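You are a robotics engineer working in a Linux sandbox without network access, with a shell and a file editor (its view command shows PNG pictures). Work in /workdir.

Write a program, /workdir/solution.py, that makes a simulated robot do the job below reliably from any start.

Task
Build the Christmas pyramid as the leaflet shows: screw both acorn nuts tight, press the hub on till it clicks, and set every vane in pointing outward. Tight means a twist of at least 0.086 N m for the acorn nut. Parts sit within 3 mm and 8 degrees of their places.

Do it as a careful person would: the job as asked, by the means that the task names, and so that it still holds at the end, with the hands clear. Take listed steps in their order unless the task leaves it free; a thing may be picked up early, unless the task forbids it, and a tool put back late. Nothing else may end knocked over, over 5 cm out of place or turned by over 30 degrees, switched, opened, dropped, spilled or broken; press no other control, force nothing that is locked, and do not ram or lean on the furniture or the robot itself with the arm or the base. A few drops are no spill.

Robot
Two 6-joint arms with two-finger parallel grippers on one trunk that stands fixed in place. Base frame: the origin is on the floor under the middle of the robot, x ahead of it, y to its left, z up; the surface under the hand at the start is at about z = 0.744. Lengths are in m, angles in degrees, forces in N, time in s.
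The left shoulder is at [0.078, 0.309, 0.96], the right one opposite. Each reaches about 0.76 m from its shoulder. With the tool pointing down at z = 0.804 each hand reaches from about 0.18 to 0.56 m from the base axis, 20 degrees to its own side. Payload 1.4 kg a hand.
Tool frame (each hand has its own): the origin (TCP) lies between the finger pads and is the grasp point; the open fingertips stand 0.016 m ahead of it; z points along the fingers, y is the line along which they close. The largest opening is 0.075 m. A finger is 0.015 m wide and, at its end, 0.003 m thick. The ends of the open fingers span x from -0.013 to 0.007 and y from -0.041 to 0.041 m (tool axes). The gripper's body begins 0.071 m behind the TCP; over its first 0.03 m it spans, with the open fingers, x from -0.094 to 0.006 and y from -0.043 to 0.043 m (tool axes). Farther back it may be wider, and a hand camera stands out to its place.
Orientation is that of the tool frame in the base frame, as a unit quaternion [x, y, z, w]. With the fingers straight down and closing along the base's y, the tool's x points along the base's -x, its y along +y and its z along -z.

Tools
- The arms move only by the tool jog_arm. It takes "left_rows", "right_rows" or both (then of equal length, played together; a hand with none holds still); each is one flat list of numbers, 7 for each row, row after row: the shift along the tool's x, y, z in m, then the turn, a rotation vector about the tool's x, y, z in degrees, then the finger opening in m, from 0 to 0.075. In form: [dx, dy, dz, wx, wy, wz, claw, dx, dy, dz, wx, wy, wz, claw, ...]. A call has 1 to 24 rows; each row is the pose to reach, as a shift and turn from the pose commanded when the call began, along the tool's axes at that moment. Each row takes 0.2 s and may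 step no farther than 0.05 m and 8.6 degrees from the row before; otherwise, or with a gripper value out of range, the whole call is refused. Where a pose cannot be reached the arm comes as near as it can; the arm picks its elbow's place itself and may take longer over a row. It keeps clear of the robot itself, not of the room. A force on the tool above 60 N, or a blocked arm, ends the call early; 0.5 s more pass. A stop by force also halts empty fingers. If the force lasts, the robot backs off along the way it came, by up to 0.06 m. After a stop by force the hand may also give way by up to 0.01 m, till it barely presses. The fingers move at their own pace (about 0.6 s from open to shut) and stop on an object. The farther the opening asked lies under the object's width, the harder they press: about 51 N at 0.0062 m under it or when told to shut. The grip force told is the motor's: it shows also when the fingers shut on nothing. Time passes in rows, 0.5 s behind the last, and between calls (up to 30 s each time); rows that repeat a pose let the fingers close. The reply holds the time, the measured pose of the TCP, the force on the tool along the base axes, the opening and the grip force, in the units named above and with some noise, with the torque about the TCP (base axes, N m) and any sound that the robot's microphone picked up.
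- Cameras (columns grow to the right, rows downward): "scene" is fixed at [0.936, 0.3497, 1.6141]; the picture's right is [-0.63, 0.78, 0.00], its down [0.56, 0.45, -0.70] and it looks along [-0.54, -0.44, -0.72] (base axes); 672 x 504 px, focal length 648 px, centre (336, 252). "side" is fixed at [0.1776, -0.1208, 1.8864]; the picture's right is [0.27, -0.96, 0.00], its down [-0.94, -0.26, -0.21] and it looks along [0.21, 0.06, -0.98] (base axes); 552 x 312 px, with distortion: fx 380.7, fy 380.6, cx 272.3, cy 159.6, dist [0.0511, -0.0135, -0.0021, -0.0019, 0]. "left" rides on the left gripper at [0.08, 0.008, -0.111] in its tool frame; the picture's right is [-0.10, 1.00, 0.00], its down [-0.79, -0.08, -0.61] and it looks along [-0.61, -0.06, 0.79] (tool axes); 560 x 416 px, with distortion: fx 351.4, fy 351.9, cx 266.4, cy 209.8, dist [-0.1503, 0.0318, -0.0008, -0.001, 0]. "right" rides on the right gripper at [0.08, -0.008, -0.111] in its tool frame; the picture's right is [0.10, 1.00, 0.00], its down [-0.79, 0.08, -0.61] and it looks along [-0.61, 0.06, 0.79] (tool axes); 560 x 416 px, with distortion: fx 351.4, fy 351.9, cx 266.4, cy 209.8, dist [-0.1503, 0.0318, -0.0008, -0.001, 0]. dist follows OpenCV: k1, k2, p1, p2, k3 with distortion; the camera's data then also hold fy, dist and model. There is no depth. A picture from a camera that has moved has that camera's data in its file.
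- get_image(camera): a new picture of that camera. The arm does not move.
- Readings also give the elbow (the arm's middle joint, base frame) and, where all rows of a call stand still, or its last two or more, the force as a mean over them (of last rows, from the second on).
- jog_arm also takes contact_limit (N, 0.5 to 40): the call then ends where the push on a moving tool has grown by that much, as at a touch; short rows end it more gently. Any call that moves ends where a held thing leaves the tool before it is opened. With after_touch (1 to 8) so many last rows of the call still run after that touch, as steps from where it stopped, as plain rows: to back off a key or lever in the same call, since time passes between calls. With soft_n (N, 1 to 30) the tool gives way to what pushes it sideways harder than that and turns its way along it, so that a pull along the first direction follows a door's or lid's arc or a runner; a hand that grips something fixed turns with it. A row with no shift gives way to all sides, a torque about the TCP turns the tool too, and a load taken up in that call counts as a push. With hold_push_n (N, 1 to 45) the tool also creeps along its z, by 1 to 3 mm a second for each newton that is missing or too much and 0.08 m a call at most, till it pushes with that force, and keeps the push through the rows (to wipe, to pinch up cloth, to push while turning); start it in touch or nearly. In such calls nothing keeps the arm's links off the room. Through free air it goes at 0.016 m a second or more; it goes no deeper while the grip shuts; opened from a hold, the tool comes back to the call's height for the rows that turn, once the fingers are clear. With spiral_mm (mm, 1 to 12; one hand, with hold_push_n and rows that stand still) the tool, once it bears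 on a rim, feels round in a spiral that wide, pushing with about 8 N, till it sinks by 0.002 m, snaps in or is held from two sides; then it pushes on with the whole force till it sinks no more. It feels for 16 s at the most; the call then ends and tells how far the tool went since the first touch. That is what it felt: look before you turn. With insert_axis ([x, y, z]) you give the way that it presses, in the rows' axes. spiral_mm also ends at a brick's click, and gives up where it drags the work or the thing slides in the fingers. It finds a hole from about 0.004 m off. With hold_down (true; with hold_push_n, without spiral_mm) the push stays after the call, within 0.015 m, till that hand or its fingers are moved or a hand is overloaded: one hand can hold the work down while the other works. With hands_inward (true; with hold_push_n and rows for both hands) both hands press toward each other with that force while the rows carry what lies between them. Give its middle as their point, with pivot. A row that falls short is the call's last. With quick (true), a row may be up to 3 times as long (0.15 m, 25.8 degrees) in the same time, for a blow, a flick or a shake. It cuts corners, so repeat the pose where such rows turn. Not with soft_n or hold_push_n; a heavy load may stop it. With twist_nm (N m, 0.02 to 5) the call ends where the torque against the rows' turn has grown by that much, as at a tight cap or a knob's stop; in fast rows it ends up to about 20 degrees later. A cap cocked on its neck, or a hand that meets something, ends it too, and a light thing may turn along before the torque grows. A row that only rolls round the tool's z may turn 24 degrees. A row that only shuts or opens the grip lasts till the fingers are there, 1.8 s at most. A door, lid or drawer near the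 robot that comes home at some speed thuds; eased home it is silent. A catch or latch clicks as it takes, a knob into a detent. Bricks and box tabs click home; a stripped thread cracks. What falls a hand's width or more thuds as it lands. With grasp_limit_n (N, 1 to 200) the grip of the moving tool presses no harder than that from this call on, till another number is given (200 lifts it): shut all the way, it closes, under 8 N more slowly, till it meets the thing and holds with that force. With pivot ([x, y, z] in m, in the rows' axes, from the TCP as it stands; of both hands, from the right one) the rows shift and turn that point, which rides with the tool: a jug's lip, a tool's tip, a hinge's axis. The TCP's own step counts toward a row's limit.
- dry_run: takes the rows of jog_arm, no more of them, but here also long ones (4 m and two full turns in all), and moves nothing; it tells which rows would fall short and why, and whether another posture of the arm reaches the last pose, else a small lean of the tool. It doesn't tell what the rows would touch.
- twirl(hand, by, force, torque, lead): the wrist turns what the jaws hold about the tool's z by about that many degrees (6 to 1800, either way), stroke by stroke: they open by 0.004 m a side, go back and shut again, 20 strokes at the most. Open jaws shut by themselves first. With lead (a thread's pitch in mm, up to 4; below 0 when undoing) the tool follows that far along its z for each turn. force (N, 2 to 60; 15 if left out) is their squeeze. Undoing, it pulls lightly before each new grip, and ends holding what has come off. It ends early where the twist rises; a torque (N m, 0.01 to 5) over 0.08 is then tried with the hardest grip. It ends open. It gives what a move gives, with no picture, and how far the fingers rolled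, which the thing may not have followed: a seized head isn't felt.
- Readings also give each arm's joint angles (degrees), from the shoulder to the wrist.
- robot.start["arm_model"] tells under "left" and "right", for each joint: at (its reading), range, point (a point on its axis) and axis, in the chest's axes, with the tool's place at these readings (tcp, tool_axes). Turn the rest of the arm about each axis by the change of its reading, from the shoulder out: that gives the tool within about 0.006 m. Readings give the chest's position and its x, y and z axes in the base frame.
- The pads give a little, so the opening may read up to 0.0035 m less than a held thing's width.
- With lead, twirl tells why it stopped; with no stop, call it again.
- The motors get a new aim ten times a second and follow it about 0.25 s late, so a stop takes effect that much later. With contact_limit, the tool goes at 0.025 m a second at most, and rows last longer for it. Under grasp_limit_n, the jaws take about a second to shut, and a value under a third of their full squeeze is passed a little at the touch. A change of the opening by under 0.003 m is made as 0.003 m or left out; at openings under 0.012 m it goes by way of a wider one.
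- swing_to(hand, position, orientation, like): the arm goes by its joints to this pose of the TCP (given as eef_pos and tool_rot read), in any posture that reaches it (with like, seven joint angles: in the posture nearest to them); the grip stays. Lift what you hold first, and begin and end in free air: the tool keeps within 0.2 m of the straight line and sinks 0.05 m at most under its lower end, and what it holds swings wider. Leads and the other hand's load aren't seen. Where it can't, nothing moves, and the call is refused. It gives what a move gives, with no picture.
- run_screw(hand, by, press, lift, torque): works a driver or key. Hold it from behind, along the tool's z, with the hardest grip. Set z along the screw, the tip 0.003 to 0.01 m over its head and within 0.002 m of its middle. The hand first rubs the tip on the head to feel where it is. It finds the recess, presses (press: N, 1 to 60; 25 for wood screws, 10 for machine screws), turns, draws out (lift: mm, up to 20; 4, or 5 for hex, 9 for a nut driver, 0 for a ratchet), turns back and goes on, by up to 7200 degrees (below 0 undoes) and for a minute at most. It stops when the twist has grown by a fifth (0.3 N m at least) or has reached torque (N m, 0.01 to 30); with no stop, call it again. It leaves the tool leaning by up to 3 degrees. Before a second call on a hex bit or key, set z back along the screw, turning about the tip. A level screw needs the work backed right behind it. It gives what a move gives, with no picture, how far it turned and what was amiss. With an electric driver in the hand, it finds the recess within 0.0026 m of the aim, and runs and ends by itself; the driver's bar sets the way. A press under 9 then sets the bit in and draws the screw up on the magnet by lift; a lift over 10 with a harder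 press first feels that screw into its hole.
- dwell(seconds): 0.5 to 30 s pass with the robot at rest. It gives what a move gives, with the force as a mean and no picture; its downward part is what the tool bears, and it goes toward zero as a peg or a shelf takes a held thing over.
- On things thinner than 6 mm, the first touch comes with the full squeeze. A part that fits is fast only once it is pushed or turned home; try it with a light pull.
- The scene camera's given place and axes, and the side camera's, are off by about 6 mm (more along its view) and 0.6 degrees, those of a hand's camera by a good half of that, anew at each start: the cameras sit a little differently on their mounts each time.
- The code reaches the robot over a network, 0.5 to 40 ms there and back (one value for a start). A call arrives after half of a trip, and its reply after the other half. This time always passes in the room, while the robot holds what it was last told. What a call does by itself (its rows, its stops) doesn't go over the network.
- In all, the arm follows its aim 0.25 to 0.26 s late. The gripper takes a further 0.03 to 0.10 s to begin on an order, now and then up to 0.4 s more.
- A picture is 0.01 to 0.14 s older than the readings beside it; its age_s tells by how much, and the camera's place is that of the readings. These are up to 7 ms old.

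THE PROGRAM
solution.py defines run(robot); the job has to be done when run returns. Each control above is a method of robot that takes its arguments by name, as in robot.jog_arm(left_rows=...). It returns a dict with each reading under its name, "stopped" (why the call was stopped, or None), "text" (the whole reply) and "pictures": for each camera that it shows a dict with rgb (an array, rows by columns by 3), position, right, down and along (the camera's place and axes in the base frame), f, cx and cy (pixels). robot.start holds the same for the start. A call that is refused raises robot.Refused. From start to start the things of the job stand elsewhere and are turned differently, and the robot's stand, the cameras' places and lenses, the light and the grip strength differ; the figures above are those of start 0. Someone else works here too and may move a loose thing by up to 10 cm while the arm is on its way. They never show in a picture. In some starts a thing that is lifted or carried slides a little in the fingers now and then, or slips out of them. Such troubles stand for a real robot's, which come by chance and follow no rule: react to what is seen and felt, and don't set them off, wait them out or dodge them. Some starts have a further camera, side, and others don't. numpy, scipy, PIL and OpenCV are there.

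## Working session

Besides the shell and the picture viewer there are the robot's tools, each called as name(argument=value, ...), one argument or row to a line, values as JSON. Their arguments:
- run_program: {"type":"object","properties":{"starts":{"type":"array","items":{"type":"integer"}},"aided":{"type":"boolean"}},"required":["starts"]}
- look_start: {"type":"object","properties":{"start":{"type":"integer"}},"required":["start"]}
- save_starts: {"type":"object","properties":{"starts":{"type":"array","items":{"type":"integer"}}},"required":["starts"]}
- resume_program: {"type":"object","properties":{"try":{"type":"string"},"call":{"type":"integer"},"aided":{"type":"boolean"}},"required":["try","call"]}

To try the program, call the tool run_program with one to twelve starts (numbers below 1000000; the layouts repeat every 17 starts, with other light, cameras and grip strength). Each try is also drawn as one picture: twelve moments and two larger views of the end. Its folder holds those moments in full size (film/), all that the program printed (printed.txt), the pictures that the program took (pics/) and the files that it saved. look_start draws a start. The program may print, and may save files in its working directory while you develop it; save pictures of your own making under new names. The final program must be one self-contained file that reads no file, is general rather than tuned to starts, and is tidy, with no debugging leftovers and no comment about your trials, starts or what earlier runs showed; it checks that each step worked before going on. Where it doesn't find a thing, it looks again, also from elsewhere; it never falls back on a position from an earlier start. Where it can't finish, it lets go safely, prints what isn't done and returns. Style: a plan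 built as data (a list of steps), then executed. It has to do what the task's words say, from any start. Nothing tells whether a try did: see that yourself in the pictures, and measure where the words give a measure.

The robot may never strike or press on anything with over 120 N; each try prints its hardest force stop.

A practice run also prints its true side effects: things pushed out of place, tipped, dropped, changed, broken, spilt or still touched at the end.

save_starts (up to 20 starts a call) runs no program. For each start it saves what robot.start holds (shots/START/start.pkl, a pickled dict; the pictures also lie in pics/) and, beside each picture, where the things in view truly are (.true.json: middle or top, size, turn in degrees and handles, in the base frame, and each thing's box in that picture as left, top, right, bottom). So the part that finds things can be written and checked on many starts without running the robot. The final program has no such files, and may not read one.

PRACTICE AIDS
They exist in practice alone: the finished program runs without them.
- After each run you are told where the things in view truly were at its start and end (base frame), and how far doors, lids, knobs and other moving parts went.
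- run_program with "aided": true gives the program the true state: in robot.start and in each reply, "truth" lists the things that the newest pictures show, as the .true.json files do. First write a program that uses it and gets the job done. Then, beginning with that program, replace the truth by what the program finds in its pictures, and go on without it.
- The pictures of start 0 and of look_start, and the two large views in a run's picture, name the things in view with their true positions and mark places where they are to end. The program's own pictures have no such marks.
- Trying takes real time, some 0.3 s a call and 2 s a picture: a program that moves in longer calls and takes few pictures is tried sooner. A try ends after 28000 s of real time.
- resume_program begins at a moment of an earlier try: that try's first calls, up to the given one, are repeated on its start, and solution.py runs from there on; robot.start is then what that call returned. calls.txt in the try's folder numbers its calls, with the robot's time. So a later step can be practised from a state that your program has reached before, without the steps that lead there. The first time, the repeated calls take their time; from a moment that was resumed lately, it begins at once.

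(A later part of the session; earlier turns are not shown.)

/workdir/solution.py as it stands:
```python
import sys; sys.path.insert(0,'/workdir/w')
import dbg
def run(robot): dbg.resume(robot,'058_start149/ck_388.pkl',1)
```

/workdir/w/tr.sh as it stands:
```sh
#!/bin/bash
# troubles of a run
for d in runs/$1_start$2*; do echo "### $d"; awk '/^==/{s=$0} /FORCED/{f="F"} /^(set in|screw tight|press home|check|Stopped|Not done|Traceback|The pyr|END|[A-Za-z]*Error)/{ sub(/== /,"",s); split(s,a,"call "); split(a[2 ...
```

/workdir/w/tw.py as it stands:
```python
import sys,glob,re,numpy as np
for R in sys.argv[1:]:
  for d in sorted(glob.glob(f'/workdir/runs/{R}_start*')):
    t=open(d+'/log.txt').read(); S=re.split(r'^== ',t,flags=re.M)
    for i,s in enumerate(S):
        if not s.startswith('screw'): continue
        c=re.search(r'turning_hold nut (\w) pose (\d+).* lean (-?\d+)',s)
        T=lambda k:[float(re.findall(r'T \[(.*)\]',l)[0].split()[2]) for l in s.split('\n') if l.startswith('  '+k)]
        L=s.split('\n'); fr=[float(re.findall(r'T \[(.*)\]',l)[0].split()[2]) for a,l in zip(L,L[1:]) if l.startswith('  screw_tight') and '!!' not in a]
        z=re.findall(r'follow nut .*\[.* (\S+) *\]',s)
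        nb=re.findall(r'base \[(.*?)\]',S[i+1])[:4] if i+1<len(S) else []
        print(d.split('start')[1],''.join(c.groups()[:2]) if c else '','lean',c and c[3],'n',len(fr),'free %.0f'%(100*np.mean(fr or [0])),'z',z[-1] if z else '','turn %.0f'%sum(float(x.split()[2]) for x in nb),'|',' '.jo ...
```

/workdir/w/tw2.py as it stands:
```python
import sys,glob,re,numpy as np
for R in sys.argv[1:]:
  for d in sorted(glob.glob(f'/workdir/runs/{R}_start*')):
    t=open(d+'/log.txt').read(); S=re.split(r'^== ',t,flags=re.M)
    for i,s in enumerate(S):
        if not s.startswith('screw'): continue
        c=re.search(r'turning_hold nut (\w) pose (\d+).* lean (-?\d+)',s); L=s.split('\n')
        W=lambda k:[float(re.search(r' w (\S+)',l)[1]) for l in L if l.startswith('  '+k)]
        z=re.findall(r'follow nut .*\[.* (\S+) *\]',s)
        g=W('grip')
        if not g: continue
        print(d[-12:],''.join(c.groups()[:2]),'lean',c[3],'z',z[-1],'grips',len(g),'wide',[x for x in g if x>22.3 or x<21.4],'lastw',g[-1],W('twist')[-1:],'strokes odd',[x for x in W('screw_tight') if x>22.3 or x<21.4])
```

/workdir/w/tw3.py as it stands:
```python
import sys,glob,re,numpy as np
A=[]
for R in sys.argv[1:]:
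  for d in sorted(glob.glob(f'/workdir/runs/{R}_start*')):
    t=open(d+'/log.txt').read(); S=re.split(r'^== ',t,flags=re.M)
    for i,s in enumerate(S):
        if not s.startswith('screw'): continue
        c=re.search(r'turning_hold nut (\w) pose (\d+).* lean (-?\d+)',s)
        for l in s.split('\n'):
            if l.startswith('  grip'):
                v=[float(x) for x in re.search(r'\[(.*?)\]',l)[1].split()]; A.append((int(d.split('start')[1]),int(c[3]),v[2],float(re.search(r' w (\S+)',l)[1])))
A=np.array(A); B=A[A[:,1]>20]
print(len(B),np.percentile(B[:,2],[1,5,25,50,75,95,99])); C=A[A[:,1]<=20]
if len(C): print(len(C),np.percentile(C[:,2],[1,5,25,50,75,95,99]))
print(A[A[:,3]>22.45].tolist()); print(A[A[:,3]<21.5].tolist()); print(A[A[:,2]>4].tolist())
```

resume_program(
  try="058_start149",
  call=388,
)

```text
start 149: the program ran to its end; ended at 1095 s after 110 calls; force stops 0; side effects: none; picture: runs/060_start149/film.png
truly, at the start (base frame, m): carousel with spindle middle [0.539, 0.122, 0.832], turned 91.0 degrees; turned angel middle [0.377, 0.259, 0.778], turned 55.0 degrees; turned spruce middle [0.43, 0.252, 0.778], turned 178.0 degrees; turned pillar middle [0.56, 0.195, 0.827], turned -93.0 degrees; turned pillar middle [0.563, 0.255, 0.827], turned -93.0 degrees; cross beam middle [0.295, -0.091, 0.767], turned -93.0 degrees; pyramid vane middle [0.496, -0.282, 0.78], turned -3.0 degrees; pyramid vane middle [0.491, -0.362, 0.78], turned -3.0 degrees; pyramid vane middle [0.487, -0.442, 0.78], turned -3.0 degrees; pyramid vane middle [0.346, -0.274, 0.78], turned -3.0 degrees; pyramid vane middle [0.342, -0.354, 0.78], turned -3.0 degrees; pyramid vane middle [0.337, -0.434, 0.78], turned -3.0 degrees;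 wax tea light middle [0.327, 0.057, 0.762], turned -93.0 degrees; wax tea light middle [0.315, 0.254, 0.762], turned -76.0 degrees; wax tea light middle [0.531, 0.316, 0.75], turned 89.0 degrees; wax tea light middle [0.356, 0.322, 0.756], turned 46.0 degrees
truly, at the end (base frame, m): carousel with spindle middle [0.454, -0.1, 0.853], turned -149.0 degrees; turned angel middle [0.437, -0.074, 0.802], turned 65.0 degrees; turned spruce middle [0.47, -0.126, 0.802], turned 88.0 degrees; turned pillar middle [0.45, -0.174, 0.831], turned -93.0 degrees; turned pillar middle [0.458, -0.026, 0.831], turned -97.0 degrees; cross beam middle [0.454, -0.1, 0.889], turned -93.0 degrees; pyramid vane middle [0.496, -0.282, 0.78], turned -3.0 degrees; pyramid vane middle [0.491, -0.362, 0.78], turned -3.0 degrees; pyramid vane middle [0.487, -0.442, 0.78], turned -3.0 degrees; pyramid vane middle [0.346, -0.274, 0.78], turned -3.0 degrees; pyramid vane middle [0.342, -0.354, 0.78], turned -3.0 degrees; pyramid vane middle [0.337, -0.434, 0.78], turned -3.0 degrees; wax tea light middle [0.516, -0.154, 0.774], turned -138.0 degrees; wax tea light middle [0.521, -0.053, 0.774], turned -33.0 degrees; wax tea light middle [0.391, -0.045, 0.774], turned 62.0 degrees; wax tea light middle [0.385, -0.147, 0.774], turned -67.0 degrees
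```

```bash
cd /workdir && python w/tw.py 060; python w/tw2.py 060; python w/tw3.py 060; grep -v "^  look" runs/060_start149/log.txt | cut -c1-170 | tail -70
```

```text
149 R10 lean 28 n 13 free 4 z 134.8 turn 0 | 8 14 11 12 17 18 18 12 14 22 24 11 14
060_start149 R10 lean 28 z 134.8 grips 16 wide [] lastw 21.8 [21.8] strokes odd []
16 [-1.87  -1.75  -1.3   -0.7   -0.275  0.4    0.64 ]
[]
[]
[]
== screw tight nut attempt 0 call 388 t 832 wall 0 cpu 0
 choose turning_hold nut R pose 10 grip 0 yaw 90 lean 28 cost 5.6
  follow nut [-0.5  0.5  0.2 -0.   0.  -0. ] [ -0.3   0.5 139.8]
  jaws 396 w 22.1 g 11.9 F [ 0.4  0.8 -0.1] T [ 0.   -0.01  0.  ]
  grip 396 [-0.6 -0.6 -1.3 -0.3  0.2 -0.1] w 22.1 g 11.9 F [ 0.4  0.8 -0.1] T [ 0.   -0.01  0.  ]
  screw_tight 397 j6 82.7 w 22.1 g 12.1 F [-1.8 -3.1  0.5] T [ 0.04 -0.05  0.04]
  follow nut [-0.3  0.1  0.3  0.  -0.  -0. ] [ -0.6   0.6 139.7]
  grip 402 [-0.3  0.5 -0.4  0.1 -0.   0. ] w 22.1 g 11.0 F [0.  0.1 0.2] T [ 0.   -0.04  0.01]
  screw_tight 403 j6 82.6 w 22.1 g 11.0 F [-1.1 -2.5  1.8] T [-0.01  0.05  0.05]
  grip 408 [ 0.  -0.1 -1.2 -0.2  0.1 -0.1] w 22.1 g 11.4 F [-1.   0.  -0.2] T [-0.01 -0.01 -0.02]
  screw_tight 409 j6 82.7 w 22.1 g 11.7 F [-2.2 -2.4  1.1] T [0.05 0.   0.03]
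  grip 413 [-0.9 -0.2 -1.7 -0.1  0.2 -0. ] w 21.8 g 14.9 F [-1.2 -0.1  0.8] T [-0.01  0.01  0.01]
  screw_tight 414 j6 82.6 w 21.8 g 15.2 F [-1.1 -3.1  0.4] T [-0.06 -0.08  0.02]
  follow nut [ 0.2 -0.1  0.2 -0.   0.  -0. ] [ -0.4   0.5 138.6]
  grip 419 [-0.7 -0.2 -1.3 -0.1  0.2 -0. ] w 22.1 g 11.2 F [-0.5 -0.8  0.2] T [-0.01 -0.01 -0.06]
  screw_tight 420 j6 82.4 w 22.1 g 11.6 F [-0.6 -0.1  1.3] T [-0.05 -0.02  0.02]
  grip 424 [-0.7 -0.2  0.1 -0.   0.1 -0.1] w 22.1 g 10.9 F [-0.9 -0.3  0.5] T [ 0.01  0.01 -0.01]
  screw_tight 425 j6 82.6 w 22.1 g 11.5 F [-1.6 -2.8  1.4] T [0.   0.01 0.08]
  grip 429 [-1.7  0.6 -0.4 -0.1  0.2  0.1] w 22.1 g 11.6 F [-0.1  0.8 -1. ] T [-0.01  0.03  0.01]
  screw_tight 430 j6 82.3 w 22.1 g 11.3 F [-1.6 -2.7  1.2] T [0.02 0.01 0.03]
  follow nut [ 0.  -0.1  0.1 -0.  -0.  -0. ] [ -0.4   0.4 137.5]
  grip 435 [ 0.1  1.7 -1.9  0.1 -0.2  0.4] w 22.1 g 15.5 F [-0.8  0.7 -0.3] T [-0.01 -0.03 -0.01]
  screw_tight 436 j6 82.4 w 22.1 g 15.4 F [-1.8 -2.5  0.7] T [ 0.   -0.03  0.04]
  grip 440 [ 0.1 -0.2  0.7 -0.   0.  -0.2] w 22.1 g 11.4 F [-0.6 -0.3 -0.4] T [-0.01 -0.02  0.04]
  screw_tight 441 j6 82.4 w 22.1 g 11.6 F [-0.8  0.3  1.7] T [-0.04  0.03  0.03]
  grip 445 [-0.3  0.3 -0.4 -0.   0.1 -0.1] w 22.1 g 12.3 F [-0.8 -0.2  0. ] T [0.04 0.   0.03]
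  screw_tight 446 j6 82.3 w 22.1 g 12.0 F [-2.  -1.8  1.9] T [0.03 0.   0.03]
  follow nut [ 0.  -0.4  0.1  0.   0.  -0. ] [ -0.4  -0.  136.4]
  grip 452 [-0.8  0.5 -0.7 -0.   0.1 -0. ] w 22.1 g 11.0 F [ 0.7 -0.3  0.1] T [-0.02 -0.01  0.01]
  screw_tight 453 j6 82.4 w 22.1 g 10.5 F [-1.9 -2.6  1.2] T [ 0.03 -0.02  0.04]
  grip 457 [-1.1 -0.4  0.3 -0.1  0.3 -0.1] w 22.1 g 11.2 F [-2.1  0.1  0.5] T [0. 0. 0.]
  screw_tight 458 j6 83.0 w 22.1 g 11.6 F [-1.4 -2.   0.9] T [ 0.11 -0.02  0.05]
  grip 462 [-1.5 -0.2  0.1 -0.1  0.1  0.2] w 22.1 g 12.8 F [0.  0.  0.8] T [ 0.03 -0.02 -0.01]
  screw_tight 463 j6 82.4 w 22.1 g 12.5 F [-1.8 -3.   0.6] T [0.05 0.06 0.07]
  follow nut [ 0.2  0.2  0.1 -0.  -0.  -0. ] [ -0.2   0.1 135.2]
  grip 468 [-1.  -0.6 -1.  -0.1  0.2  0.1] w 22.1 g 9.5 F [-0.8 -0.5  0.4] T [-0.02  0.02 -0.02]
  !! 469 jog_arm ['stopped in row 18 (right hand): the torque grew by the amount asked; the commanded pose is now the measured one']
  screw_tight 469 j6 65.4 w 22.1 g 9.7 F [1.3 1.6 2.3] T [-0.02  0.05 -0.02]
  follow nut [-0.3 -0.5 -0.   0.   0.  -0. ] [ -0.5  -0.4 134.8]
  grip 475 [-1.6 -0.5 -1.3 -0.3  0.5  0. ] w 21.8 g 34.6 F [1.  1.3 1.1] T [-0.04  0.04  0.01]
  twist 476 j6 -74.0 w 21.8 g 34.1 F [-0.2  0.8  3.2] T [-0.07  0.12  0.05]
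  twist 477 j6 -71.8 w 21.8 g 34.5 F [2.1 1.9 5.3] T [-0.09  0.13  0.1 ]
  twist 478 j6 -69.7 w 21.8 g 34.7 F [1.3 1.4 4.8] T [-0.09  0.14  0.08]
  twist 479 j6 -67.5 w 21.8 g 34.2 F [1.6 0.8 5.2] T [-0.14  0.18  0.14]
  twist 480 j6 -65.4 w 21.8 g 34.2 F [1.5 0.9 5. ] T [-0.05  0.13  0.11]
  twist 481 j6 -63.3 w 21.8 g 34.2 F [1.6 1.3 7.6] T [-0.09  0.2   0.12]
  twist 482 j6 -61.2 w 21.8 g 34.3 F [1.4 1.1 7.7] T [-0.11  0.18  0.17]
  twist 483 j6 -59.0 w 21.8 g 33.7 F [1.7 2.1 8.5] T [-0.12  0.2   0.18]
  twist 484 j6 -57.0 w 21.8 g 34.1 F [1.4 1.1 9.6] T [-0.08  0.19  0.18]
  twist 485 j6 -57.4 w 21.8 g 34.5 F [-1.4 -2.3  0.2] T [ 0.02 -0.03  0.12]
  follow nut [ 0.1 -0.1 -0.   0.  -0.  -0. ] [ -0.4  -0.5 134.8]
  grip 490 [-0.4 -0.8 -0.7  0.   0.2  0.1] w 21.8 g 34.5 F [-0.7 -0.9 -0.2] T [0.01 0.02 0.01]
  twist 491 j6 -73.6 w 21.8 g 34.1 F [3.1 2.5 3.9] T [-0.23  0.16  0.14]
  twist 492 j6 -71.7 w 21.8 g 34.3 F [2.3 1.2 7. ] T [-0.21  0.22  0.22]
  twist 493 j6 -69.6 w 21.8 g 34.2 F [1.9 1.8 5.9] T [-0.13  0.22  0.24]
  twist 494 j6 -69.9 w 21.8 g 34.2 F [-1.3 -1.2  0.5] T [0.   0.06 0.11]
undone []
END wall 559 cpu 5
```

```bash
cd /workdir && rm -rf bak/src_c15 && cp -r src bak/src_c15 && cp w/stub_full.py solution.py && cat solution.py && df -h /workdir | tail -1
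```

```text
import sys; sys.path.insert(0,'/workdir/w')
import dbg
def run(robot): dbg.full(robot)
/dev/vda        252G   31G   51G  38% /
```

run_program(
  starts=[161,162,163,165,166,167,169,171,172,174,175,176],
)

```text
start 161: the program ran to its end; ended at 2026 s after 962 calls; force stops 0; side effects: none; picture: runs/061_start161/film.png
truly, at the start (base frame, m): carousel with spindle middle [0.63, 0.099, 0.828], turned -67.0 degrees; turned angel middle [0.582, 0.206, 0.774], turned -97.0 degrees; turned spruce middle [0.464, 0.28, 0.774], turned 98.0 degrees; turned pillar middle [0.661, 0.196, 0.823], turned -97.0 degrees; turned pillar middle [0.668, 0.256, 0.823], turned -97.0 degrees; cross beam middle [0.379, -0.073, 0.763], turned -97.0 degrees; pyramid vane middle [0.567, -0.276, 0.776], turned -7.0 degrees; pyramid vane middle [0.558, -0.355, 0.776], turned -7.0 degrees; pyramid vane middle [0.548, -0.435, 0.776], turned -7.0 degrees; pyramid vane middle [0.418, -0.258, 0.776], turned -7.0 degrees; pyramid vane middle [0.409, -0.338, 0.776], turned -7.0 degrees; pyramid vane middle [0.399, -0.417, 0.776], turned -7.0 degrees; wax tea light middle [0.391, 0.293, 0.754], turned 178.0 degrees; wax tea light middle [0.405, 0.15, 0.758], turned 173.0 degrees; wax tea light middle [0.436, 0.213, 0.758], turned -97.0 degrees; wax tea light middle [0.536, 0.311, 0.758], turned 148.0 degrees
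truly, at the end (base frame, m): carousel with spindle middle [0.535, -0.092, 0.849], turned -166.0 degrees; turned angel middle [0.543, -0.122, 0.798], turned -36.0 degrees; turned spruce middle [0.528, -0.062, 0.798], turned 44.0 degrees; turned pillar middle [0.527, -0.166, 0.827], turned -101.0 degrees; turned pillar middle [0.544, -0.019, 0.827], turned -100.0 degrees; cross beam middle [0.536, -0.092, 0.885], turned -97.0 degrees; pyramid vane middle [0.485, -0.051, 0.936], turned 141.0 degrees; pyramid vane middle [0.524, -0.157, 0.936], turned -99.0 degrees; pyramid vane middle [0.545, -0.028, 0.936], turned 81.0 degrees; pyramid vane middle [0.474, -0.116, 0.936], turned -159.0 degrees; pyramid vane middle [0.586, -0.134, 0.936], turned -39.0 degrees; pyramid vane middle [0.597, -0.069, 0.936], turned 21.0 degrees; wax tea light middle [0.477, -0.034, 0.77], turned -105.0 degrees; wax tea light middle [0.594, -0.151, 0.77], turned 167.0 degrees; wax tea light middle [0.607, -0.049, 0.77], turned -165.0 degrees; wax tea light middle [0.464, -0.135, 0.77], turned 76.0 degrees

start 162: the program ran to its end; ended at 2032 s after 951 calls; force stops 0; side effects: none; picture: runs/061_start162/film.png
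truly, at the start (base frame, m): carousel with spindle middle [0.633, 0.006, 0.838], turned -64.0 degrees; turned angel middle [0.5, 0.255, 0.757], turned -176.0 degrees; turned spruce middle [0.569, 0.206, 0.784], turned 94.0 degrees; turned pillar middle [0.66, 0.104, 0.833], turned -94.0 degrees; turned pillar middle [0.664, 0.164, 0.833], turned -94.0 degrees; cross beam middle [0.39, -0.178, 0.773], turned -94.0 degrees; pyramid vane middle [0.587, -0.372, 0.785], turned -4.0 degrees; pyramid vane middle [0.581, -0.452, 0.785], turned -4.0 degrees; pyramid vane middle [0.575, -0.532, 0.785], turned -4.0 degrees; pyramid vane middle [0.437, -0.361, 0.785], turned -4.0 degrees; pyramid vane middle [0.432, -0.441, 0.785], turned -4.0 degrees; pyramid vane middle [0.426, -0.521, 0.785], turned -4.0 degrees; wax tea light middle [0.425, -0.03, 0.768], turned -94.0 degrees; wax tea light middle [0.43, 0.04, 0.768], turned -94.0 degrees; wax tea light middle [0.435, 0.11, 0.768], turned -94.0 degrees; wax tea light middle [0.433, 0.204, 0.768], turned 79.0 degrees
truly, at the end (base frame, m): carousel with spindle middle [0.548, -0.19, 0.859], turned 72.0 degrees; turned angel middle [0.577, -0.199, 0.808], turned -39.0 degrees; turned spruce middle [0.518, -0.18, 0.808], turned -151.0 degrees; turned pillar middle [0.542, -0.263, 0.837], turned -98.0 degrees; turned pillar middle [0.553, -0.116, 0.837], turned -97.0 degrees; cross beam middle [0.548, -0.189, 0.895], turned 86.0 degrees; pyramid vane middle [0.562, -0.254, 0.946], turned -78.0 degrees; pyramid vane middle [0.61, -0.21, 0.945], turned -18.0 degrees; pyramid vane middle [0.596, -0.146, 0.945], turned 42.0 degrees; pyramid vane middle [0.485, -0.17, 0.945], turned 162.0 degrees; pyramid vane middle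 [0.534, -0.126, 0.945], turned 102.0 degrees; pyramid vane middle [0.499, -0.234, 0.946], turned -138.0 degrees; wax tea light middle [0.609, -0.245, 0.78], turned -155.0 degrees; wax tea light middle [0.617, -0.143, 0.78], turned -112.0 degrees; wax tea light middle [0.478, -0.236, 0.78], turned -88.0 degrees; wax tea light middle [0.486, -0.133, 0.78], turned 92.0 degrees

start 163: the program ran to its end; ended at 2263 s after 1063 calls; force stops 0; side effects: none; picture: runs/061_start163/film.png
truly, at the start (base frame, m): carousel with spindle middle [0.552, 0.218, 0.827], turned -60.0 degrees; turned angel middle [0.361, 0.332, 0.773], turned 67.0 degrees; turned spruce middle [0.513, 0.321, 0.773], turned -73.0 degrees; turned pillar middle [0.573, 0.318, 0.822], turned -90.0 degrees; turned pillar middle [0.573, 0.378, 0.822], turned -90.0 degrees; cross beam middle [0.321, 0.02, 0.762], turned -90.0 degrees; pyramid vane middle [0.53, -0.162, 0.775], turned 0.0 degrees; pyramid vane middle [0.529, -0.242, 0.775], turned 0.0 degrees; pyramid vane middle [0.529, -0.322, 0.775], turned 0.0 degrees; pyramid vane middle [0.38, -0.16, 0.775], turned 0.0 degrees; pyramid vane middle [0.379, -0.24, 0.775], turned 0.0 degrees; pyramid vane middle [0.379, -0.32, 0.775], turned 0.0 degrees; wax tea light middle [0.317, 0.155, 0.757], turned 86.0 degrees; wax tea light middle [0.306, 0.281, 0.757], turned -28.0 degrees; wax tea light middle [0.402, 0.411, 0.757], turned 94.0 degrees; wax tea light middle [0.348, 0.38, 0.757], turned -90.0 degrees
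truly, at the end (base frame, m): carousel with spindle middle [0.48, 0.019, 0.848], turned 146.0 degrees; turned angel middle [0.462, -0.007, 0.797], turned 74.0 degrees; turned spruce middle [0.497, 0.045, 0.797], turned 133.0 degrees; turned pillar middle [0.479, -0.055, 0.826], turned 176.0 degrees; turned pillar middle [0.481, 0.093, 0.826], turned -94.0 degrees; cross beam middle [0.48, 0.019, 0.884], turned -91.0 degrees; pyramid vane middle [0.458, -0.043, 0.935], turned -109.0 degrees; pyramid vane middle [0.522, -0.031, 0.935], turned -49.0 degrees; pyramid vane middle [0.415, 0.007, 0.935], turned -169.0 degrees; pyramid vane middle [0.437, 0.069, 0.935], turned 131.0 degrees; pyramid vane middle [0.502, 0.081, 0.935], turned 71.0 degrees; pyramid vane middle [0.544, 0.031, 0.935], turned 11.0 degrees; wax tea light middle [0.545, 0.069, 0.769], turned 137.0 degrees; wax tea light middle [0.544, -0.034, 0.769], turned -77.0 degrees; wax tea light middle [0.415, 0.07, 0.769], turned 88.0 degrees; wax tea light middle [0.413, -0.031, 0.769], turned 140.0 degrees

start 165: the program ran to its end; ended at 1917 s after 899 calls; force stops 0; side effects: none; picture: runs/061_start165/film.png
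truly, at the start (base frame, m): carousel with spindle middle [0.437, 0.206, 0.833], turned -58.0 degrees; turned angel middle [0.459, 0.462, 0.752], turned 162.0 degrees; turned spruce middle [0.344, 0.397, 0.778], turned -125.0 degrees; turned pillar middle [0.454, 0.306, 0.827], turned -88.0 degrees; turned pillar middle [0.452, 0.366, 0.827], turned -88.0 degrees; cross beam middle [0.215, -0.002, 0.767], turned -88.0 degrees; pyramid vane middle [0.432, -0.175, 0.78], turned 2.0 degrees; pyramid vane middle [0.435, -0.255, 0.78], turned 2.0 degrees; pyramid vane middle [0.437, -0.335, 0.78], turned 2.0 degrees; pyramid vane middle [0.282, -0.18, 0.78], turned 2.0 degrees; pyramid vane middle [0.285, -0.26, 0.78], turned 2.0 degrees; pyramid vane middle [0.288, -0.34, 0.78], turned 2.0 degrees; wax tea light middle [0.283, 0.255, 0.762], turned -177.0 degrees; wax tea light middle [0.232, 0.219, 0.762], turned -88.0 degrees; wax tea light middle [0.229, 0.288, 0.762], turned -88.0 degrees; wax tea light middle [0.246, 0.388, 0.762], turned 94.0 degrees
truly, at the end (base frame, m): carousel with spindle middle [0.375, 0.004, 0.854], turned 91.0 degrees; turned angel middle [0.406, 0.004, 0.802], turned -128.0 degrees; turned spruce middle [0.344, 0.003, 0.802], turned 48.0 degrees; turned pillar middle [0.377, -0.07, 0.831], turned 178.0 degrees; turned pillar middle [0.372, 0.078, 0.831], turned -92.0 degrees; cross beam middle [0.375, 0.004, 0.889], turned -88.0 degrees; pyramid vane middle [0.31, -0.006, 0.94], turned -172.0 degrees; pyramid vane middle [0.351, -0.057, 0.94], turned -112.0 degrees; pyramid vane middle [0.399, 0.065, 0.94], turned 68.0 degrees; pyramid vane middle [0.416, -0.047, 0.94], turned -52.0 degrees; pyramid vane middle [0.334, 0.055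, 0.94], turned 128.0 degrees; pyramid vane middle [0.439, 0.013, 0.94], turned 8.0 degrees; wax tea light middle [0.311, -0.049, 0.774], turned -174.0 degrees; wax tea light middle [0.441, -0.045, 0.774], turned 10.0 degrees; wax tea light middle [0.438, 0.057, 0.774], turned 11.0 degrees; wax tea light middle [0.308, 0.052, 0.774], turned 119.0 degrees

start 166: the program ran to its end; ended at 1867 s after 869 calls; force stops 0; side effects: none; picture: runs/061_start166/film.png
truly, at the start (base frame, m): carousel with spindle middle [0.539, 0.122, 0.832], turned 91.0 degrees; turned angel middle [0.377, 0.259, 0.778], turned 55.0 degrees; turned spruce middle [0.43, 0.252, 0.778], turned 178.0 degrees; turned pillar middle [0.56, 0.195, 0.827], turned -93.0 degrees; turned pillar middle [0.563, 0.255, 0.827], turned -93.0 degrees; cross beam middle [0.295, -0.091, 0.767], turned -93.0 degrees; pyramid vane middle [0.496, -0.282, 0.78], turned -3.0 degrees; pyramid vane middle [0.491, -0.362, 0.78], turned -3.0 degrees; pyramid vane middle [0.487, -0.442, 0.78], turned -3.0 degrees; pyramid vane middle [0.346, -0.274, 0.78], turned -3.0 degrees; pyramid vane middle [0.342, -0.354, 0.78], turned -3.0 degrees; pyramid vane middle [0.337, -0.434, 0.78], turned -3.0 degrees; wax tea light middle [0.327, 0.057, 0.762], turned -93.0 degrees; wax tea light middle [0.315, 0.254, 0.762], turned -76.0 degrees; wax tea light middle [0.531, 0.317, 0.75], turned 89.0 degrees; wax tea light middle [0.356, 0.321, 0.756], turned 46.0 degrees
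truly, at the end (base frame, m): carousel with spindle middle [0.463, -0.097, 0.853], turned -87.0 degrees; turned angel middle [0.432, -0.099, 0.802], turned -116.0 degrees; turned spruce middle [0.494, -0.095, 0.802], turned 140.0 degrees; turned pillar middle [0.457, -0.17, 0.831], turned -98.0 degrees; turned pillar middle [0.469, -0.023, 0.831], turned -97.0 degrees; cross beam middle [0.464, -0.097, 0.889], turned -95.0 degrees; pyramid vane middle [0.467, -0.031, 0.94], turned 86.0 degrees; pyramid vane middle [0.522, -0.067, 0.94], turned 26.0 degrees; pyramid vane middle [0.409, -0.06, 0.94], turned 146.0 degrees; pyramid vane middle [0.517, -0.133, 0.94], turned -34.0 degrees; pyramid vane middle [0.404, -0.126, 0.94], turned -154.0 degrees; pyramid vane middle [0.459, -0.162, 0.94], turned -94.0 degrees; wax tea light middle [0.524, -0.153, 0.774], turned -100.0 degrees; wax tea light middle [0.532, -0.051, 0.774], turned -31.0 degrees; wax tea light middle [0.402, -0.04, 0.774], turned 62.0 degrees; wax tea light middle [0.394, -0.142, 0.774], turned -75.0 degrees

start 167: the program ran to its end; ended at 1993 s after 882 calls; force stops 0; side effects: none; picture: runs/061_start167/film.png
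truly, at the start (base frame, m): carousel with spindle middle [0.457, 0.132, 0.831], turned -65.0 degrees; turned angel middle [0.43, 0.233, 0.777], turned 52.0 degrees; turned spruce middle [0.377, 0.385, 0.75], turned -20.0 degrees; turned pillar middle [0.485, 0.23, 0.825], turned -95.0 degrees; turned pillar middle [0.49, 0.29, 0.825], turned -95.0 degrees; cross beam middle [0.212, -0.048, 0.765], turned -95.0 degrees; pyramid vane middle [0.407, -0.245, 0.778], turned -5.0 degrees; pyramid vane middle [0.4, -0.325, 0.778], turned -5.0 degrees; pyramid vane middle [0.393, -0.404, 0.778], turned -5.0 degrees; pyramid vane middle [0.257, -0.232, 0.778], turned -5.0 degrees; pyramid vane middle [0.251, -0.312, 0.778], turned -5.0 degrees; pyramid vane middle [0.244, -0.392, 0.778], turned -5.0 degrees; wax tea light middle [0.215, 0.086, 0.76], turned -45.0 degrees; wax tea light middle [0.284, 0.192, 0.76], turned -65.0 degrees; wax tea light middle [0.289, 0.289, 0.76], turned 89.0 degrees; wax tea light middle [0.289, 0.358, 0.756], turned 59.0 degrees
truly, at the end (base frame, m): carousel with spindle middle [0.371, -0.061, 0.852], turned -13.0 degrees; turned angel middle [0.364, -0.092, 0.801], turned 112.0 degrees; turned spruce middle [0.378, -0.031, 0.801], turned -69.0 degrees; turned pillar middle [0.364, -0.135, 0.829], turned -99.0 degrees; turned pillar middle [0.378, 0.012, 0.829], turned -99.0 degrees; cross beam middle [0.371, -0.062, 0.887], turned -95.0 degrees; pyramid vane middle [0.409, -0.008, 0.938], turned 55.0 degrees; pyramid vane middle [0.344, -0.002, 0.938], turned 115.0 degrees; pyramid vane middle [0.306, -0.055, 0.938], turned 175.0 degrees; pyramid vane middle [0.333, -0.115, 0.938], turned -125.0 degrees; pyramid vane middle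 [0.398, -0.121, 0.938], turned -65.0 degrees; pyramid vane middle [0.436, -0.067, 0.938], turned -5.0 degrees; wax tea light middle [0.432, -0.119, 0.772], turned -47.0 degrees; wax tea light middle [0.441, -0.017, 0.772], turned 24.0 degrees; wax tea light middle [0.302, -0.106, 0.772], turned 93.0 degrees; wax tea light middle [0.311, -0.005, 0.772], turned 13.0 degrees

start 169: the program ran to its end; ended at 2015 s after 948 calls; force stops 0; side effects: none; picture: runs/061_start169/film.png
truly, at the start (base frame, m): carousel with spindle middle [0.494, 0.185, 0.827], turned -67.0 degrees; turned angel middle [0.466, 0.421, 0.746], turned 151.0 degrees; turned spruce middle [0.461, 0.327, 0.773], turned 113.0 degrees; turned pillar middle [0.525, 0.282, 0.821], turned -97.0 degrees; turned pillar middle [0.532, 0.342, 0.821], turned -97.0 degrees; cross beam middle [0.243, 0.014, 0.761], turned -97.0 degrees; pyramid vane middle [0.43, -0.19, 0.774], turned -7.0 degrees; pyramid vane middle [0.421, -0.269, 0.774], turned -7.0 degrees; pyramid vane middle [0.411, -0.349, 0.774], turned -7.0 degrees; pyramid vane middle [0.281, -0.172, 0.774], turned -7.0 degrees; pyramid vane middle [0.272, -0.252, 0.774], turned -7.0 degrees; pyramid vane middle [0.262, -0.331, 0.774], turned -7.0 degrees; wax tea light middle [0.227, 0.149, 0.752], turned 76.0 degrees; wax tea light middle [0.283, 0.252, 0.756], turned 33.0 degrees; wax tea light middle [0.31, 0.309, 0.756], turned 76.0 degrees; wax tea light middle [0.338, 0.381, 0.756], turned 82.0 degrees
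truly, at the end (base frame, m): carousel with spindle middle [0.405, -0.005, 0.848], turned -167.0 degrees; turned angel middle [0.398, 0.025, 0.797], turned -66.0 degrees; turned spruce middle [0.412, -0.035, 0.797], turned -4.0 degrees; turned pillar middle [0.394, -0.078, 0.825], turned -102.0 degrees; turned pillar middle [0.415, 0.068, 0.825], turned -101.0 degrees; cross beam middle [0.405, -0.005, 0.883], turned -98.0 degrees; pyramid vane middle [0.45, -0.053, 0.934], turned -47.0 degrees; pyramid vane middle [0.469, 0.01, 0.934], turned 13.0 degrees; pyramid vane middle [0.386, -0.068, 0.934], turned -107.0 degrees; pyramid vane middle [0.341, -0.02, 0.934], turned -167.0 degrees; pyramid vane middle [0.36, 0.043, 0.934], turned 133.0 degrees; pyramid vane middle [0.424, 0.058, 0.934], turned 73.0 degrees; wax tea light middle [0.476, 0.036, 0.768], turned 156.0 degrees; wax tea light middle [0.462, -0.065, 0.768], turned 34.0 degrees; wax tea light middle [0.333, -0.046, 0.768], turned -24.0 degrees; wax tea light middle [0.347, 0.055, 0.768], turned 77.0 degrees

start 171: the program ran to its end; ended at 2059 s after 1037 calls; force stops 0; side effects: none; picture: runs/061_start171/film.png
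truly, at the start (base frame, m): carousel with spindle middle [0.505, 0.116, 0.828], turned -57.0 degrees; turned angel middle [0.36, 0.215, 0.773], turned 146.0 degrees; turned spruce middle [0.52, 0.366, 0.747], turned 144.0 degrees; turned pillar middle [0.52, 0.217, 0.822], turned -87.0 degrees; turned pillar middle [0.517, 0.277, 0.822], turned -87.0 degrees; cross beam middle [0.286, -0.095, 0.762], turned -87.0 degrees; pyramid vane middle [0.506, -0.265, 0.775], turned 3.0 degrees; pyramid vane middle [0.509, -0.344, 0.775], turned 3.0 degrees; pyramid vane middle [0.513, -0.424, 0.775], turned 3.0 degrees; pyramid vane middle [0.356, -0.272, 0.775], turned 3.0 degrees; pyramid vane middle [0.36, -0.352, 0.775], turned 3.0 degrees; pyramid vane middle [0.364, -0.432, 0.775], turned 3.0 degrees; wax tea light middle [0.303, 0.056, 0.757], turned -87.0 degrees; wax tea light middle [0.251, 0.303, 0.757], turned 43.0 degrees; wax tea light middle [0.284, 0.226, 0.757], turned 105.0 degrees; wax tea light middle [0.396, 0.319, 0.753], turned 1.0 degrees
truly, at the end (base frame, m): carousel with spindle middle [0.445, -0.087, 0.849], turned 113.0 degrees; turned angel middle [0.474, -0.075, 0.797], turned -115.0 degrees; turned spruce middle [0.416, -0.1, 0.797], turned 131.0 degrees; turned pillar middle [0.448, -0.161, 0.826], turned -91.0 degrees; turned pillar middle [0.442, -0.013, 0.826], turned -91.0 degrees; cross beam middle [0.445, -0.087, 0.884], turned 92.0 degrees; pyramid vane middle [0.399, -0.134, 0.935], turned -134.0 degrees; pyramid vane middle [0.428, -0.024, 0.935], turned 106.0 degrees; pyramid vane middle [0.508, -0.103, 0.935], turned -15.0 degrees; pyramid vane middle [0.463, -0.15, 0.935], turned -74.0 degrees; pyramid vane middle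 [0.382, -0.071, 0.935], turned 166.0 degrees; pyramid vane middle [0.491, -0.041, 0.935], turned 46.0 degrees; wax tea light middle [0.513, -0.136, 0.769], turned -131.0 degrees; wax tea light middle [0.382, -0.141, 0.769], turned -119.0 degrees; wax tea light middle [0.508, -0.033, 0.769], turned -150.0 degrees; wax tea light middle [0.378, -0.039, 0.769], turned -39.0 degrees

start 172: the program ran to its end; ended at 2003 s after 994 calls; force stops 0; side effects: none; picture: runs/061_start172/film.png
truly, at the start (base frame, m): carousel with spindle middle [0.525, 0.25, 0.83], turned -59.0 degrees; turned angel middle [0.443, 0.386, 0.776], turned -14.0 degrees; turned spruce middle [0.471, 0.463, 0.764], turned -135.0 degrees; turned pillar middle [0.544, 0.35, 0.825], turned -89.0 degrees; turned pillar middle [0.543, 0.41, 0.825], turned -89.0 degrees; cross beam middle [0.3, 0.046, 0.765], turned -89.0 degrees; pyramid vane middle [0.514, -0.131, 0.777], turned 1.0 degrees; pyramid vane middle [0.515, -0.21, 0.777], turned 1.0 degrees; pyramid vane middle [0.516, -0.29, 0.777], turned 1.0 degrees; pyramid vane middle [0.364, -0.133, 0.777], turned 1.0 degrees; pyramid vane middle [0.365, -0.213, 0.777], turned 1.0 degrees; pyramid vane middle [0.366, -0.293, 0.777], turned 1.0 degrees; wax tea light middle [0.278, 0.265, 0.76], turned 63.0 degrees; wax tea light middle [0.267, 0.404, 0.757], turned -71.0 degrees; wax tea light middle [0.35, 0.356, 0.76], turned 177.0 degrees; wax tea light middle [0.329, 0.432, 0.76], turned 6.0 degrees
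truly, at the end (base frame, m): carousel with spindle middle [0.456, 0.049, 0.851], turned 6.0 degrees; turned angel middle [0.459, 0.019, 0.8], turned -135.0 degrees; turned spruce middle [0.453, 0.08, 0.8], turned -85.0 degrees; turned pillar middle [0.457, -0.024, 0.829], turned 178.0 degrees; turned pillar middle [0.455, 0.124, 0.829], turned -92.0 degrees; cross beam middle [0.456, 0.049, 0.887], turned -89.0 degrees; pyramid vane middle [0.424, 0.106, 0.937], turned 119.0 degrees; pyramid vane middle [0.39, 0.05, 0.937], turned 179.0 degrees; pyramid vane middle [0.422, -0.007, 0.937], turned -121.0 degrees; pyramid vane middle [0.489, 0.106, 0.937], turned 59.0 degrees; pyramid vane middle [0.488, -0.008, 0.937], turned -61.0 degrees; pyramid vane middle [0.521, 0.049, 0.937], turned -1.0 degrees; wax tea light middle [0.522, -0.001, 0.772], turned -71.0 degrees; wax tea light middle [0.521, 0.101, 0.772], turned 18.0 degrees; wax tea light middle [0.391, -0.002, 0.772], turned 153.0 degrees; wax tea light middle [0.391, 0.1, 0.772], turned 3.0 degrees

start 174: the program ran to its end; ended at 1907 s after 909 calls; force stops 0; side effects: none; picture: runs/061_start174/film.png
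truly, at the start (base frame, m): carousel with spindle middle [0.574, 0.069, 0.833], turned -76.0 degrees; turned angel middle [0.535, 0.187, 0.778], turned -119.0 degrees; turned spruce middle [0.564, 0.237, 0.779], turned -79.0 degrees; turned pillar middle [0.601, 0.181, 0.827], turned -91.0 degrees; turned pillar middle [0.602, 0.241, 0.827], turned -91.0 degrees; cross beam middle [0.346, -0.113, 0.767], turned -91.0 degrees; pyramid vane middle [0.552, -0.298, 0.78], turned -1.0 degrees; pyramid vane middle [0.55, -0.378, 0.78], turned -1.0 degrees; pyramid vane middle [0.549, -0.458, 0.78], turned -1.0 degrees; pyramid vane middle [0.402, -0.294, 0.78], turned -1.0 degrees; pyramid vane middle [0.4, -0.374, 0.78], turned -1.0 degrees; pyramid vane middle [0.399, -0.454, 0.78], turned -1.0 degrees; wax tea light middle [0.339, 0.043, 0.762], turned -13.0 degrees; wax tea light middle [0.321, 0.116, 0.758], turned 0.0 degrees; wax tea light middle [0.421, 0.225, 0.762], turned 128.0 degrees; wax tea light middle [0.41, 0.293, 0.759], turned -103.0 degrees
truly, at the end (base frame, m): carousel with spindle middle [0.505, -0.117, 0.854], turned -165.0 degrees; turned angel middle [0.513, -0.146, 0.802], turned 118.0 degrees; turned spruce middle [0.496, -0.087, 0.803], turned 161.0 degrees; turned pillar middle [0.503, -0.191, 0.831], turned -95.0 degrees; turned pillar middle [0.507, -0.043, 0.831], turned -95.0 degrees; cross beam middle [0.504, -0.117, 0.889], turned 89.0 degrees; pyramid vane middle [0.48, -0.056, 0.94], turned 112.0 degrees; pyramid vane middle [0.545, -0.065, 0.94], turned 52.0 degrees; pyramid vane middle [0.569, -0.126, 0.94], turned -8.0 degrees; pyramid vane middle [0.464, -0.168, 0.94], turned -128.0 degrees; pyramid vane middle [0.529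, -0.177, 0.94], turned -68.0 degrees; pyramid vane middle [0.44, -0.108, 0.94], turned 172.0 degrees; wax tea light middle [0.569, -0.169, 0.774], turned -64.0 degrees; wax tea light middle [0.571, -0.068, 0.774], turned -149.0 degrees; wax tea light middle [0.438, -0.166, 0.774], turned 142.0 degrees; wax tea light middle [0.44, -0.064, 0.774], turned -162.0 degrees

start 175: the program ran to its end; ended at 985 s after 380 calls; force stops 0; side effects: none; picture: runs/061_start175/film.png
truly, at the start (base frame, m): carousel with spindle middle [0.452, 0.184, 0.825], turned -60.0 degrees; turned angel middle [0.424, 0.4, 0.759], turned 21.0 degrees; turned spruce middle [0.412, 0.326, 0.771], turned 71.0 degrees; turned pillar middle [0.472, 0.285, 0.82], turned -90.0 degrees; turned pillar middle [0.471, 0.345, 0.82], turned -90.0 degrees; cross beam middle [0.224, -0.016, 0.76], turned -90.0 degrees; pyramid vane middle [0.435, -0.196, 0.772], turned 0.0 degrees; pyramid vane middle [0.435, -0.276, 0.772], turned 0.0 degrees; pyramid vane middle [0.435, -0.356, 0.772], turned 0.0 degrees; pyramid vane middle [0.285, -0.196, 0.772], turned 0.0 degrees; pyramid vane middle [0.285, -0.276, 0.772], turned 0.0 degrees; pyramid vane middle [0.285, -0.356, 0.772], turned 0.0 degrees; wax tea light middle [0.247, 0.134, 0.755], turned -90.0 degrees; wax tea light middle [0.176, 0.215, 0.743], turned 167.0 degrees; wax tea light middle [0.247, 0.274, 0.755], turned -90.0 degrees; wax tea light middle [0.264, 0.347, 0.755], turned -18.0 degrees
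truly, at the end (base frame, m): carousel with spindle middle [0.383, -0.016, 0.846], turned -93.0 degrees; turned angel middle [0.352, -0.014, 0.795], turned 165.0 degrees; turned spruce middle [0.414, -0.017, 0.795], turned 25.0 degrees; turned pillar middle [0.472, 0.284, 0.82], turned -90.0 degrees; turned pillar middle [0.471, 0.344, 0.82], turned -90.0 degrees; cross beam middle [0.224, -0.016, 0.76], turned -90.0 degrees; pyramid vane middle [0.435, -0.196, 0.772], turned 0.0 degrees; pyramid vane middle [0.435, -0.276, 0.772], turned 0.0 degrees; pyramid vane middle [0.435, -0.356, 0.772], turned 0.0 degrees; pyramid vane middle [0.285, -0.196, 0.772], turned 0.0 degrees; pyramid vane middle [0.285, -0.276, 0.772], turned 0.0 degrees; pyramid vane middle [0.285, -0.356, 0.772], turned 0.0 degrees; wax tea light middle [0.449, -0.066, 0.767], turned -85.0 degrees; wax tea light middle [0.176, 0.215, 0.743], turned 167.0 degrees; wax tea light middle [0.448, 0.036, 0.767], turned -25.0 degrees; wax tea light middle [0.318, -0.067, 0.767], turned -131.0 degrees

start 176: the program ran to its end; ended at 2252 s after 1036 calls; force stops 0; side effects: none; picture: runs/061_start176/film.png
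truly, at the start (base frame, m): carousel with spindle middle [0.622, 0.17, 0.835], turned -66.0 degrees; turned angel middle [0.605, 0.419, 0.755], turned 159.0 degrees; turned spruce middle [0.5, 0.375, 0.781], turned 133.0 degrees; turned pillar middle [0.653, 0.267, 0.83], turned -96.0 degrees; turned pillar middle [0.66, 0.326, 0.83], turned -96.0 degrees; cross beam middle [0.372, -0.004, 0.77], turned -96.0 degrees; pyramid vane middle [0.561, -0.206, 0.782], turned -6.0 degrees; pyramid vane middle [0.552, -0.285, 0.782], turned -6.0 degrees; pyramid vane middle [0.543, -0.365, 0.782], turned -6.0 degrees; pyramid vane middle [0.412, -0.189, 0.782], turned -6.0 degrees; pyramid vane middle [0.403, -0.269, 0.782], turned -6.0 degrees; pyramid vane middle [0.394, -0.348, 0.782], turned -6.0 degrees; wax tea light middle [0.377, 0.13, 0.765], turned 150.0 degrees; wax tea light middle [0.42, 0.212, 0.765], turned -96.0 degrees; wax tea light middle [0.428, 0.282, 0.765], turned -96.0 degrees; wax tea light middle [0.54, 0.314, 0.765], turned -150.0 degrees
truly, at the end (base frame, m): carousel with spindle middle [0.531, -0.02, 0.856], turned 29.0 degrees; turned angel middle [0.517, 0.007, 0.805], turned 75.0 degrees; turned spruce middle [0.547, -0.048, 0.805], turned -48.0 degrees; turned pillar middle [0.523, -0.094, 0.834], turned -101.0 degrees; turned pillar middle [0.54, 0.053, 0.834], turned -100.0 degrees; cross beam middle [0.532, -0.02, 0.892], turned -97.0 degrees; pyramid vane middle [0.516, 0.043, 0.942], turned 104.0 degrees; pyramid vane middle [0.469, -0.002, 0.942], turned 164.0 degrees; pyramid vane middle [0.484, -0.066, 0.942], turned -136.0 degrees; pyramid vane middle [0.578, 0.025, 0.942], turned 44.0 degrees; pyramid vane middle [0.547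, -0.084, 0.942], turned -76.0 degrees; pyramid vane middle [0.594, -0.038, 0.942], turned -16.0 degrees; wax tea light middle [0.59, -0.079, 0.777], turned 149.0 degrees; wax tea light middle [0.602, 0.022, 0.777], turned -70.0 degrees; wax tea light middle [0.46, -0.063, 0.777], turned -74.0 degrees; wax tea light middle [0.473, 0.038, 0.777], turned 168.0 degrees
```

```bash
cd /workdir && python w/tw.py 061; python w/tw2.py 061; python w/tw3.py 061; bash w/tr.sh 061
```

```text
161 L8 lean 62 n 16 free 3 z 134.2 turn -2 | 13 11 13 17 18 18 10 1 13 20 18 12 40
161 R9 lean 35 n 15 free 3 z 134.2 turn -0 | 16 17 13 15 18 22 4 10 14 21 20 6 14
162 R8 lean 35 n 17 free 4 z 134.2 turn -0 | 13 11 12 20 19 4 10 15 14 20 18 12 22
162 R10 lean 35 n 13 free 3 z 133.8 turn -0 | 12 17 17 18 7 13 14 9 16 20 17 5 19
163 L10 lean 28 n 13 free 4 z 135.3 turn 0 | 18 14 8 16 20 18 12 10 18 20 19 6 33
163 R8 lean 35 n 17 free 3 z 134.3 turn -0 | 16 18 1 9 17 19 14 5 15 19 18 8 31
165 L13 lean 7 n 10 free 4 z 134.3 turn -0 | 7 13 12 15 21 17 8 12 14 18 18 7 13
165 R13 lean 7 n 11 free 3 z 134.1 turn -0 | 8 9 11 14 17 16 19 5 15 18 27 0 13
166 R9 lean 28 n 15 free 3 z 134.8 turn -0 | 14 14 12 15 22 23 14 7 19 20 22 8 16
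166 R13 lean 7 n 10 free 3 z 134. turn -0 | 8 7 14 14 16 19 15 9 17 20 18 -2 12
167 R13 lean 7 n 10 free 2 z 134.3 turn -0 | 14 7 16 17 13 19 19 7 7 21 22 8 13
167 R13 lean 0 n 10 free 3 z 134. turn -0 | 7 20 16 12 18 18 26 2 20 26 26 6 20
169 L13 lean 7 n 10 free 3 z 134. turn 0 | 13 13 23 16 4 13 13 12 18 16 22 10 17
169 R13 lean 7 n 10 free 3 z 133.9 turn 0 | 12 10 14 17 17 16 5 12 21 16 17 3 20
171 R9 lean 35 n 15 free 3 z 134.6 turn -0 | 12 15 11 18 22 6 8 9 18 15 18 11 68
171 R13 lean 7 n 10 free 3 z 134. turn 0 | 9 12 13 4 15 17 18 8 22 17 13 2 84
172 L13 lean 7 n 11 free 4 z 134.1 turn 0 | 19 7 5 7 10 10 9 13 17 18 17 10 52
172 L9 lean 42 n 15 free 3 z 134. turn -0 | 19 17 11 8 6 3 10 9 13 21 24 8 35
174 R9 lean 28 n 15 free 2 z 134.6 turn 0 | 8 12 14 13 22 21 8 8 15 20 20 8 16
174 R9 lean 42 n 15 free 3 z 134.5 turn -0 | 10 13 8 21 17 17 -2 13 17 19 24 3 19
176 L8 lean 46 n 17 free 4 z 134.2 turn 0 | 11 14 10 15 14 19 22 13 12 19 21 10 12
176 R8 lean 42 n 17 free 3 z 133.8 turn 0 | 15 8 10 12 18 20 0 18 17 19 0 11
061_start161 L8 lean 62 z 134.2 grips 21 wide [22.4] lastw 21.6 [21.6] strokes odd [22.4]
061_start161 R9 lean 35 z 134.2 grips 18 wide [] lastw 21.6 [21.6] strokes odd []
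061_start162 R8 lean 35 z 134.2 grips 20 wide [22.4, 22.4] lastw 21.6 [21.6] strokes odd [22.4, 22.4]
061_start162 R10 lean 35 z 133.8 grips 16 wide [] lastw 21.6 [21.6] strokes odd []
061_start163 L10 lean 28 z 135.3 grips 18 wide [] lastw 21.6 [21.6] strokes odd []
061_start163 R8 lean 35 z 134.3 grips 21 wide [] lastw 21.6 [21.6] strokes odd []
061_start165 L13 lean 7 z 134.3 grips 13 wide [] lastw 21.8 [21.8] strokes odd []
061_start165 R13 lean 7 z 134.1 grips 14 wide [] lastw 22.1 [22.1] strokes odd []
061_start166 R9 lean 28 z 134.8 grips 18 wide [] lastw 22.0 [22.0] strokes odd []
061_start166 R13 lean 7 z 134. grips 13 wide [] lastw 22.0 [22.0] strokes odd []
061_start167 R13 lean 7 z 134.3 grips 13 wide [22.4] lastw 22.1 [22.1] strokes odd []
061_start167 R13 lean 0 z 134. grips 13 wide [] lastw 22.1 [22.1] strokes odd []
061_start169 L13 lean 7 z 134. grips 13 wide [] lastw 21.6 [21.6] strokes odd []
061_start169 R13 lean 7 z 133.9 grips 13 wide [] lastw 21.6 [21.6] strokes odd []
061_start171 R9 lean 35 z 134.6 grips 20 wide [] lastw 21.4 [21.8] strokes odd []
061_start171 R13 lean 7 z 134. grips 17 wide [] lastw 21.8 [21.8] strokes odd []
061_start172 L13 lean 7 z 134.1 grips 16 wide [22.4] lastw 21.6 [21.6] strokes odd []
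061_start172 L9 lean 42 z 134. grips 18 wide [] lastw 21.6 [21.6] strokes odd []
061_start174 R9 lean 28 z 134.6 grips 18 wide [] lastw 21.8 [21.8] strokes odd []
061_start174 R9 lean 42 z 134.5 grips 18 wide [] lastw 21.6 [21.6] strokes odd []
061_start176 L8 lean 46 z 134.2 grips 20 wide [] lastw 22.0 [22.0] strokes odd []
061_start176 R8 lean 42 z 133.8 grips 20 wide [] lastw 21.8 [21.8] strokes odd []
246 [-3.21 -2.1  -0.6   0.5   1.4   3.05  4.41]
125 [-1.876 -1.46  -0.6   -0.1    0.7    2.16   3.128]
[]
[[171.0, 35.0, -1.3, 21.4]]
[[161.0, 62.0, 4.7, 22.0], [161.0, 62.0, 4.9, 22.0], [161.0, 62.0, 4.2, 22.4], [162.0, 35.0, 4.3, 22.0], [172.0, 42.0, 4.5, 22.1], [174.0, 28.0, 4.1, 22.1]]
### runs/061_start161
  carousel slipped @30
  The pyramid is built. @952
  END wall 3100 cpu 137 @952
### runs/061_start162
  The pyramid is built. @943
  END wall 2981 cpu 135 @943
### runs/061_start163
  tea light is not where it was @118
  The pyramid is built. @1055
  END wall 3398 cpu 189 @1055
### runs/061_start165
  The pyramid is built. @889
  END wall 2773 cpu 152 @889
### runs/061_start166
  tea light is not where it was @143
  The pyramid is built. @861
  END wall 2662 cpu 129 @861
### runs/061_start167
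  The pyramid is built. @871
  END wall 2796 cpu 171 @871
### runs/061_start169
  tea light is not where it was @187
  The pyramid is built. @940
  END wall 2984 cpu 166 @940
### runs/061_start171
  The pyramid is built. @1028
  END wall 3235 cpu 144 @1028
### runs/061_start172
  The pyramid is built. @986
  END wall 3143 cpu 145 @986
### runs/061_start174
  The pyramid is built. @900
  END wall 2934 cpu 131 @900
### runs/061_start175
  carousel slipped @27
  tea light cannot be taken where it lies @290 @290 @300 @306 @312 @318 @324 @330 @336 @342 @348 @354 @360 @366 @372
  Not done: set in tea light, set in pillar, set in pillar, check pyramid, set in beam, set in nut, screw tight  @372
  END wall 1169 cpu 110 @372
### runs/061_start176
  vane cannot be set down as it is held @864
  The pyramid is built. @1029
  END wall 3257 cpu 201 @1029
```

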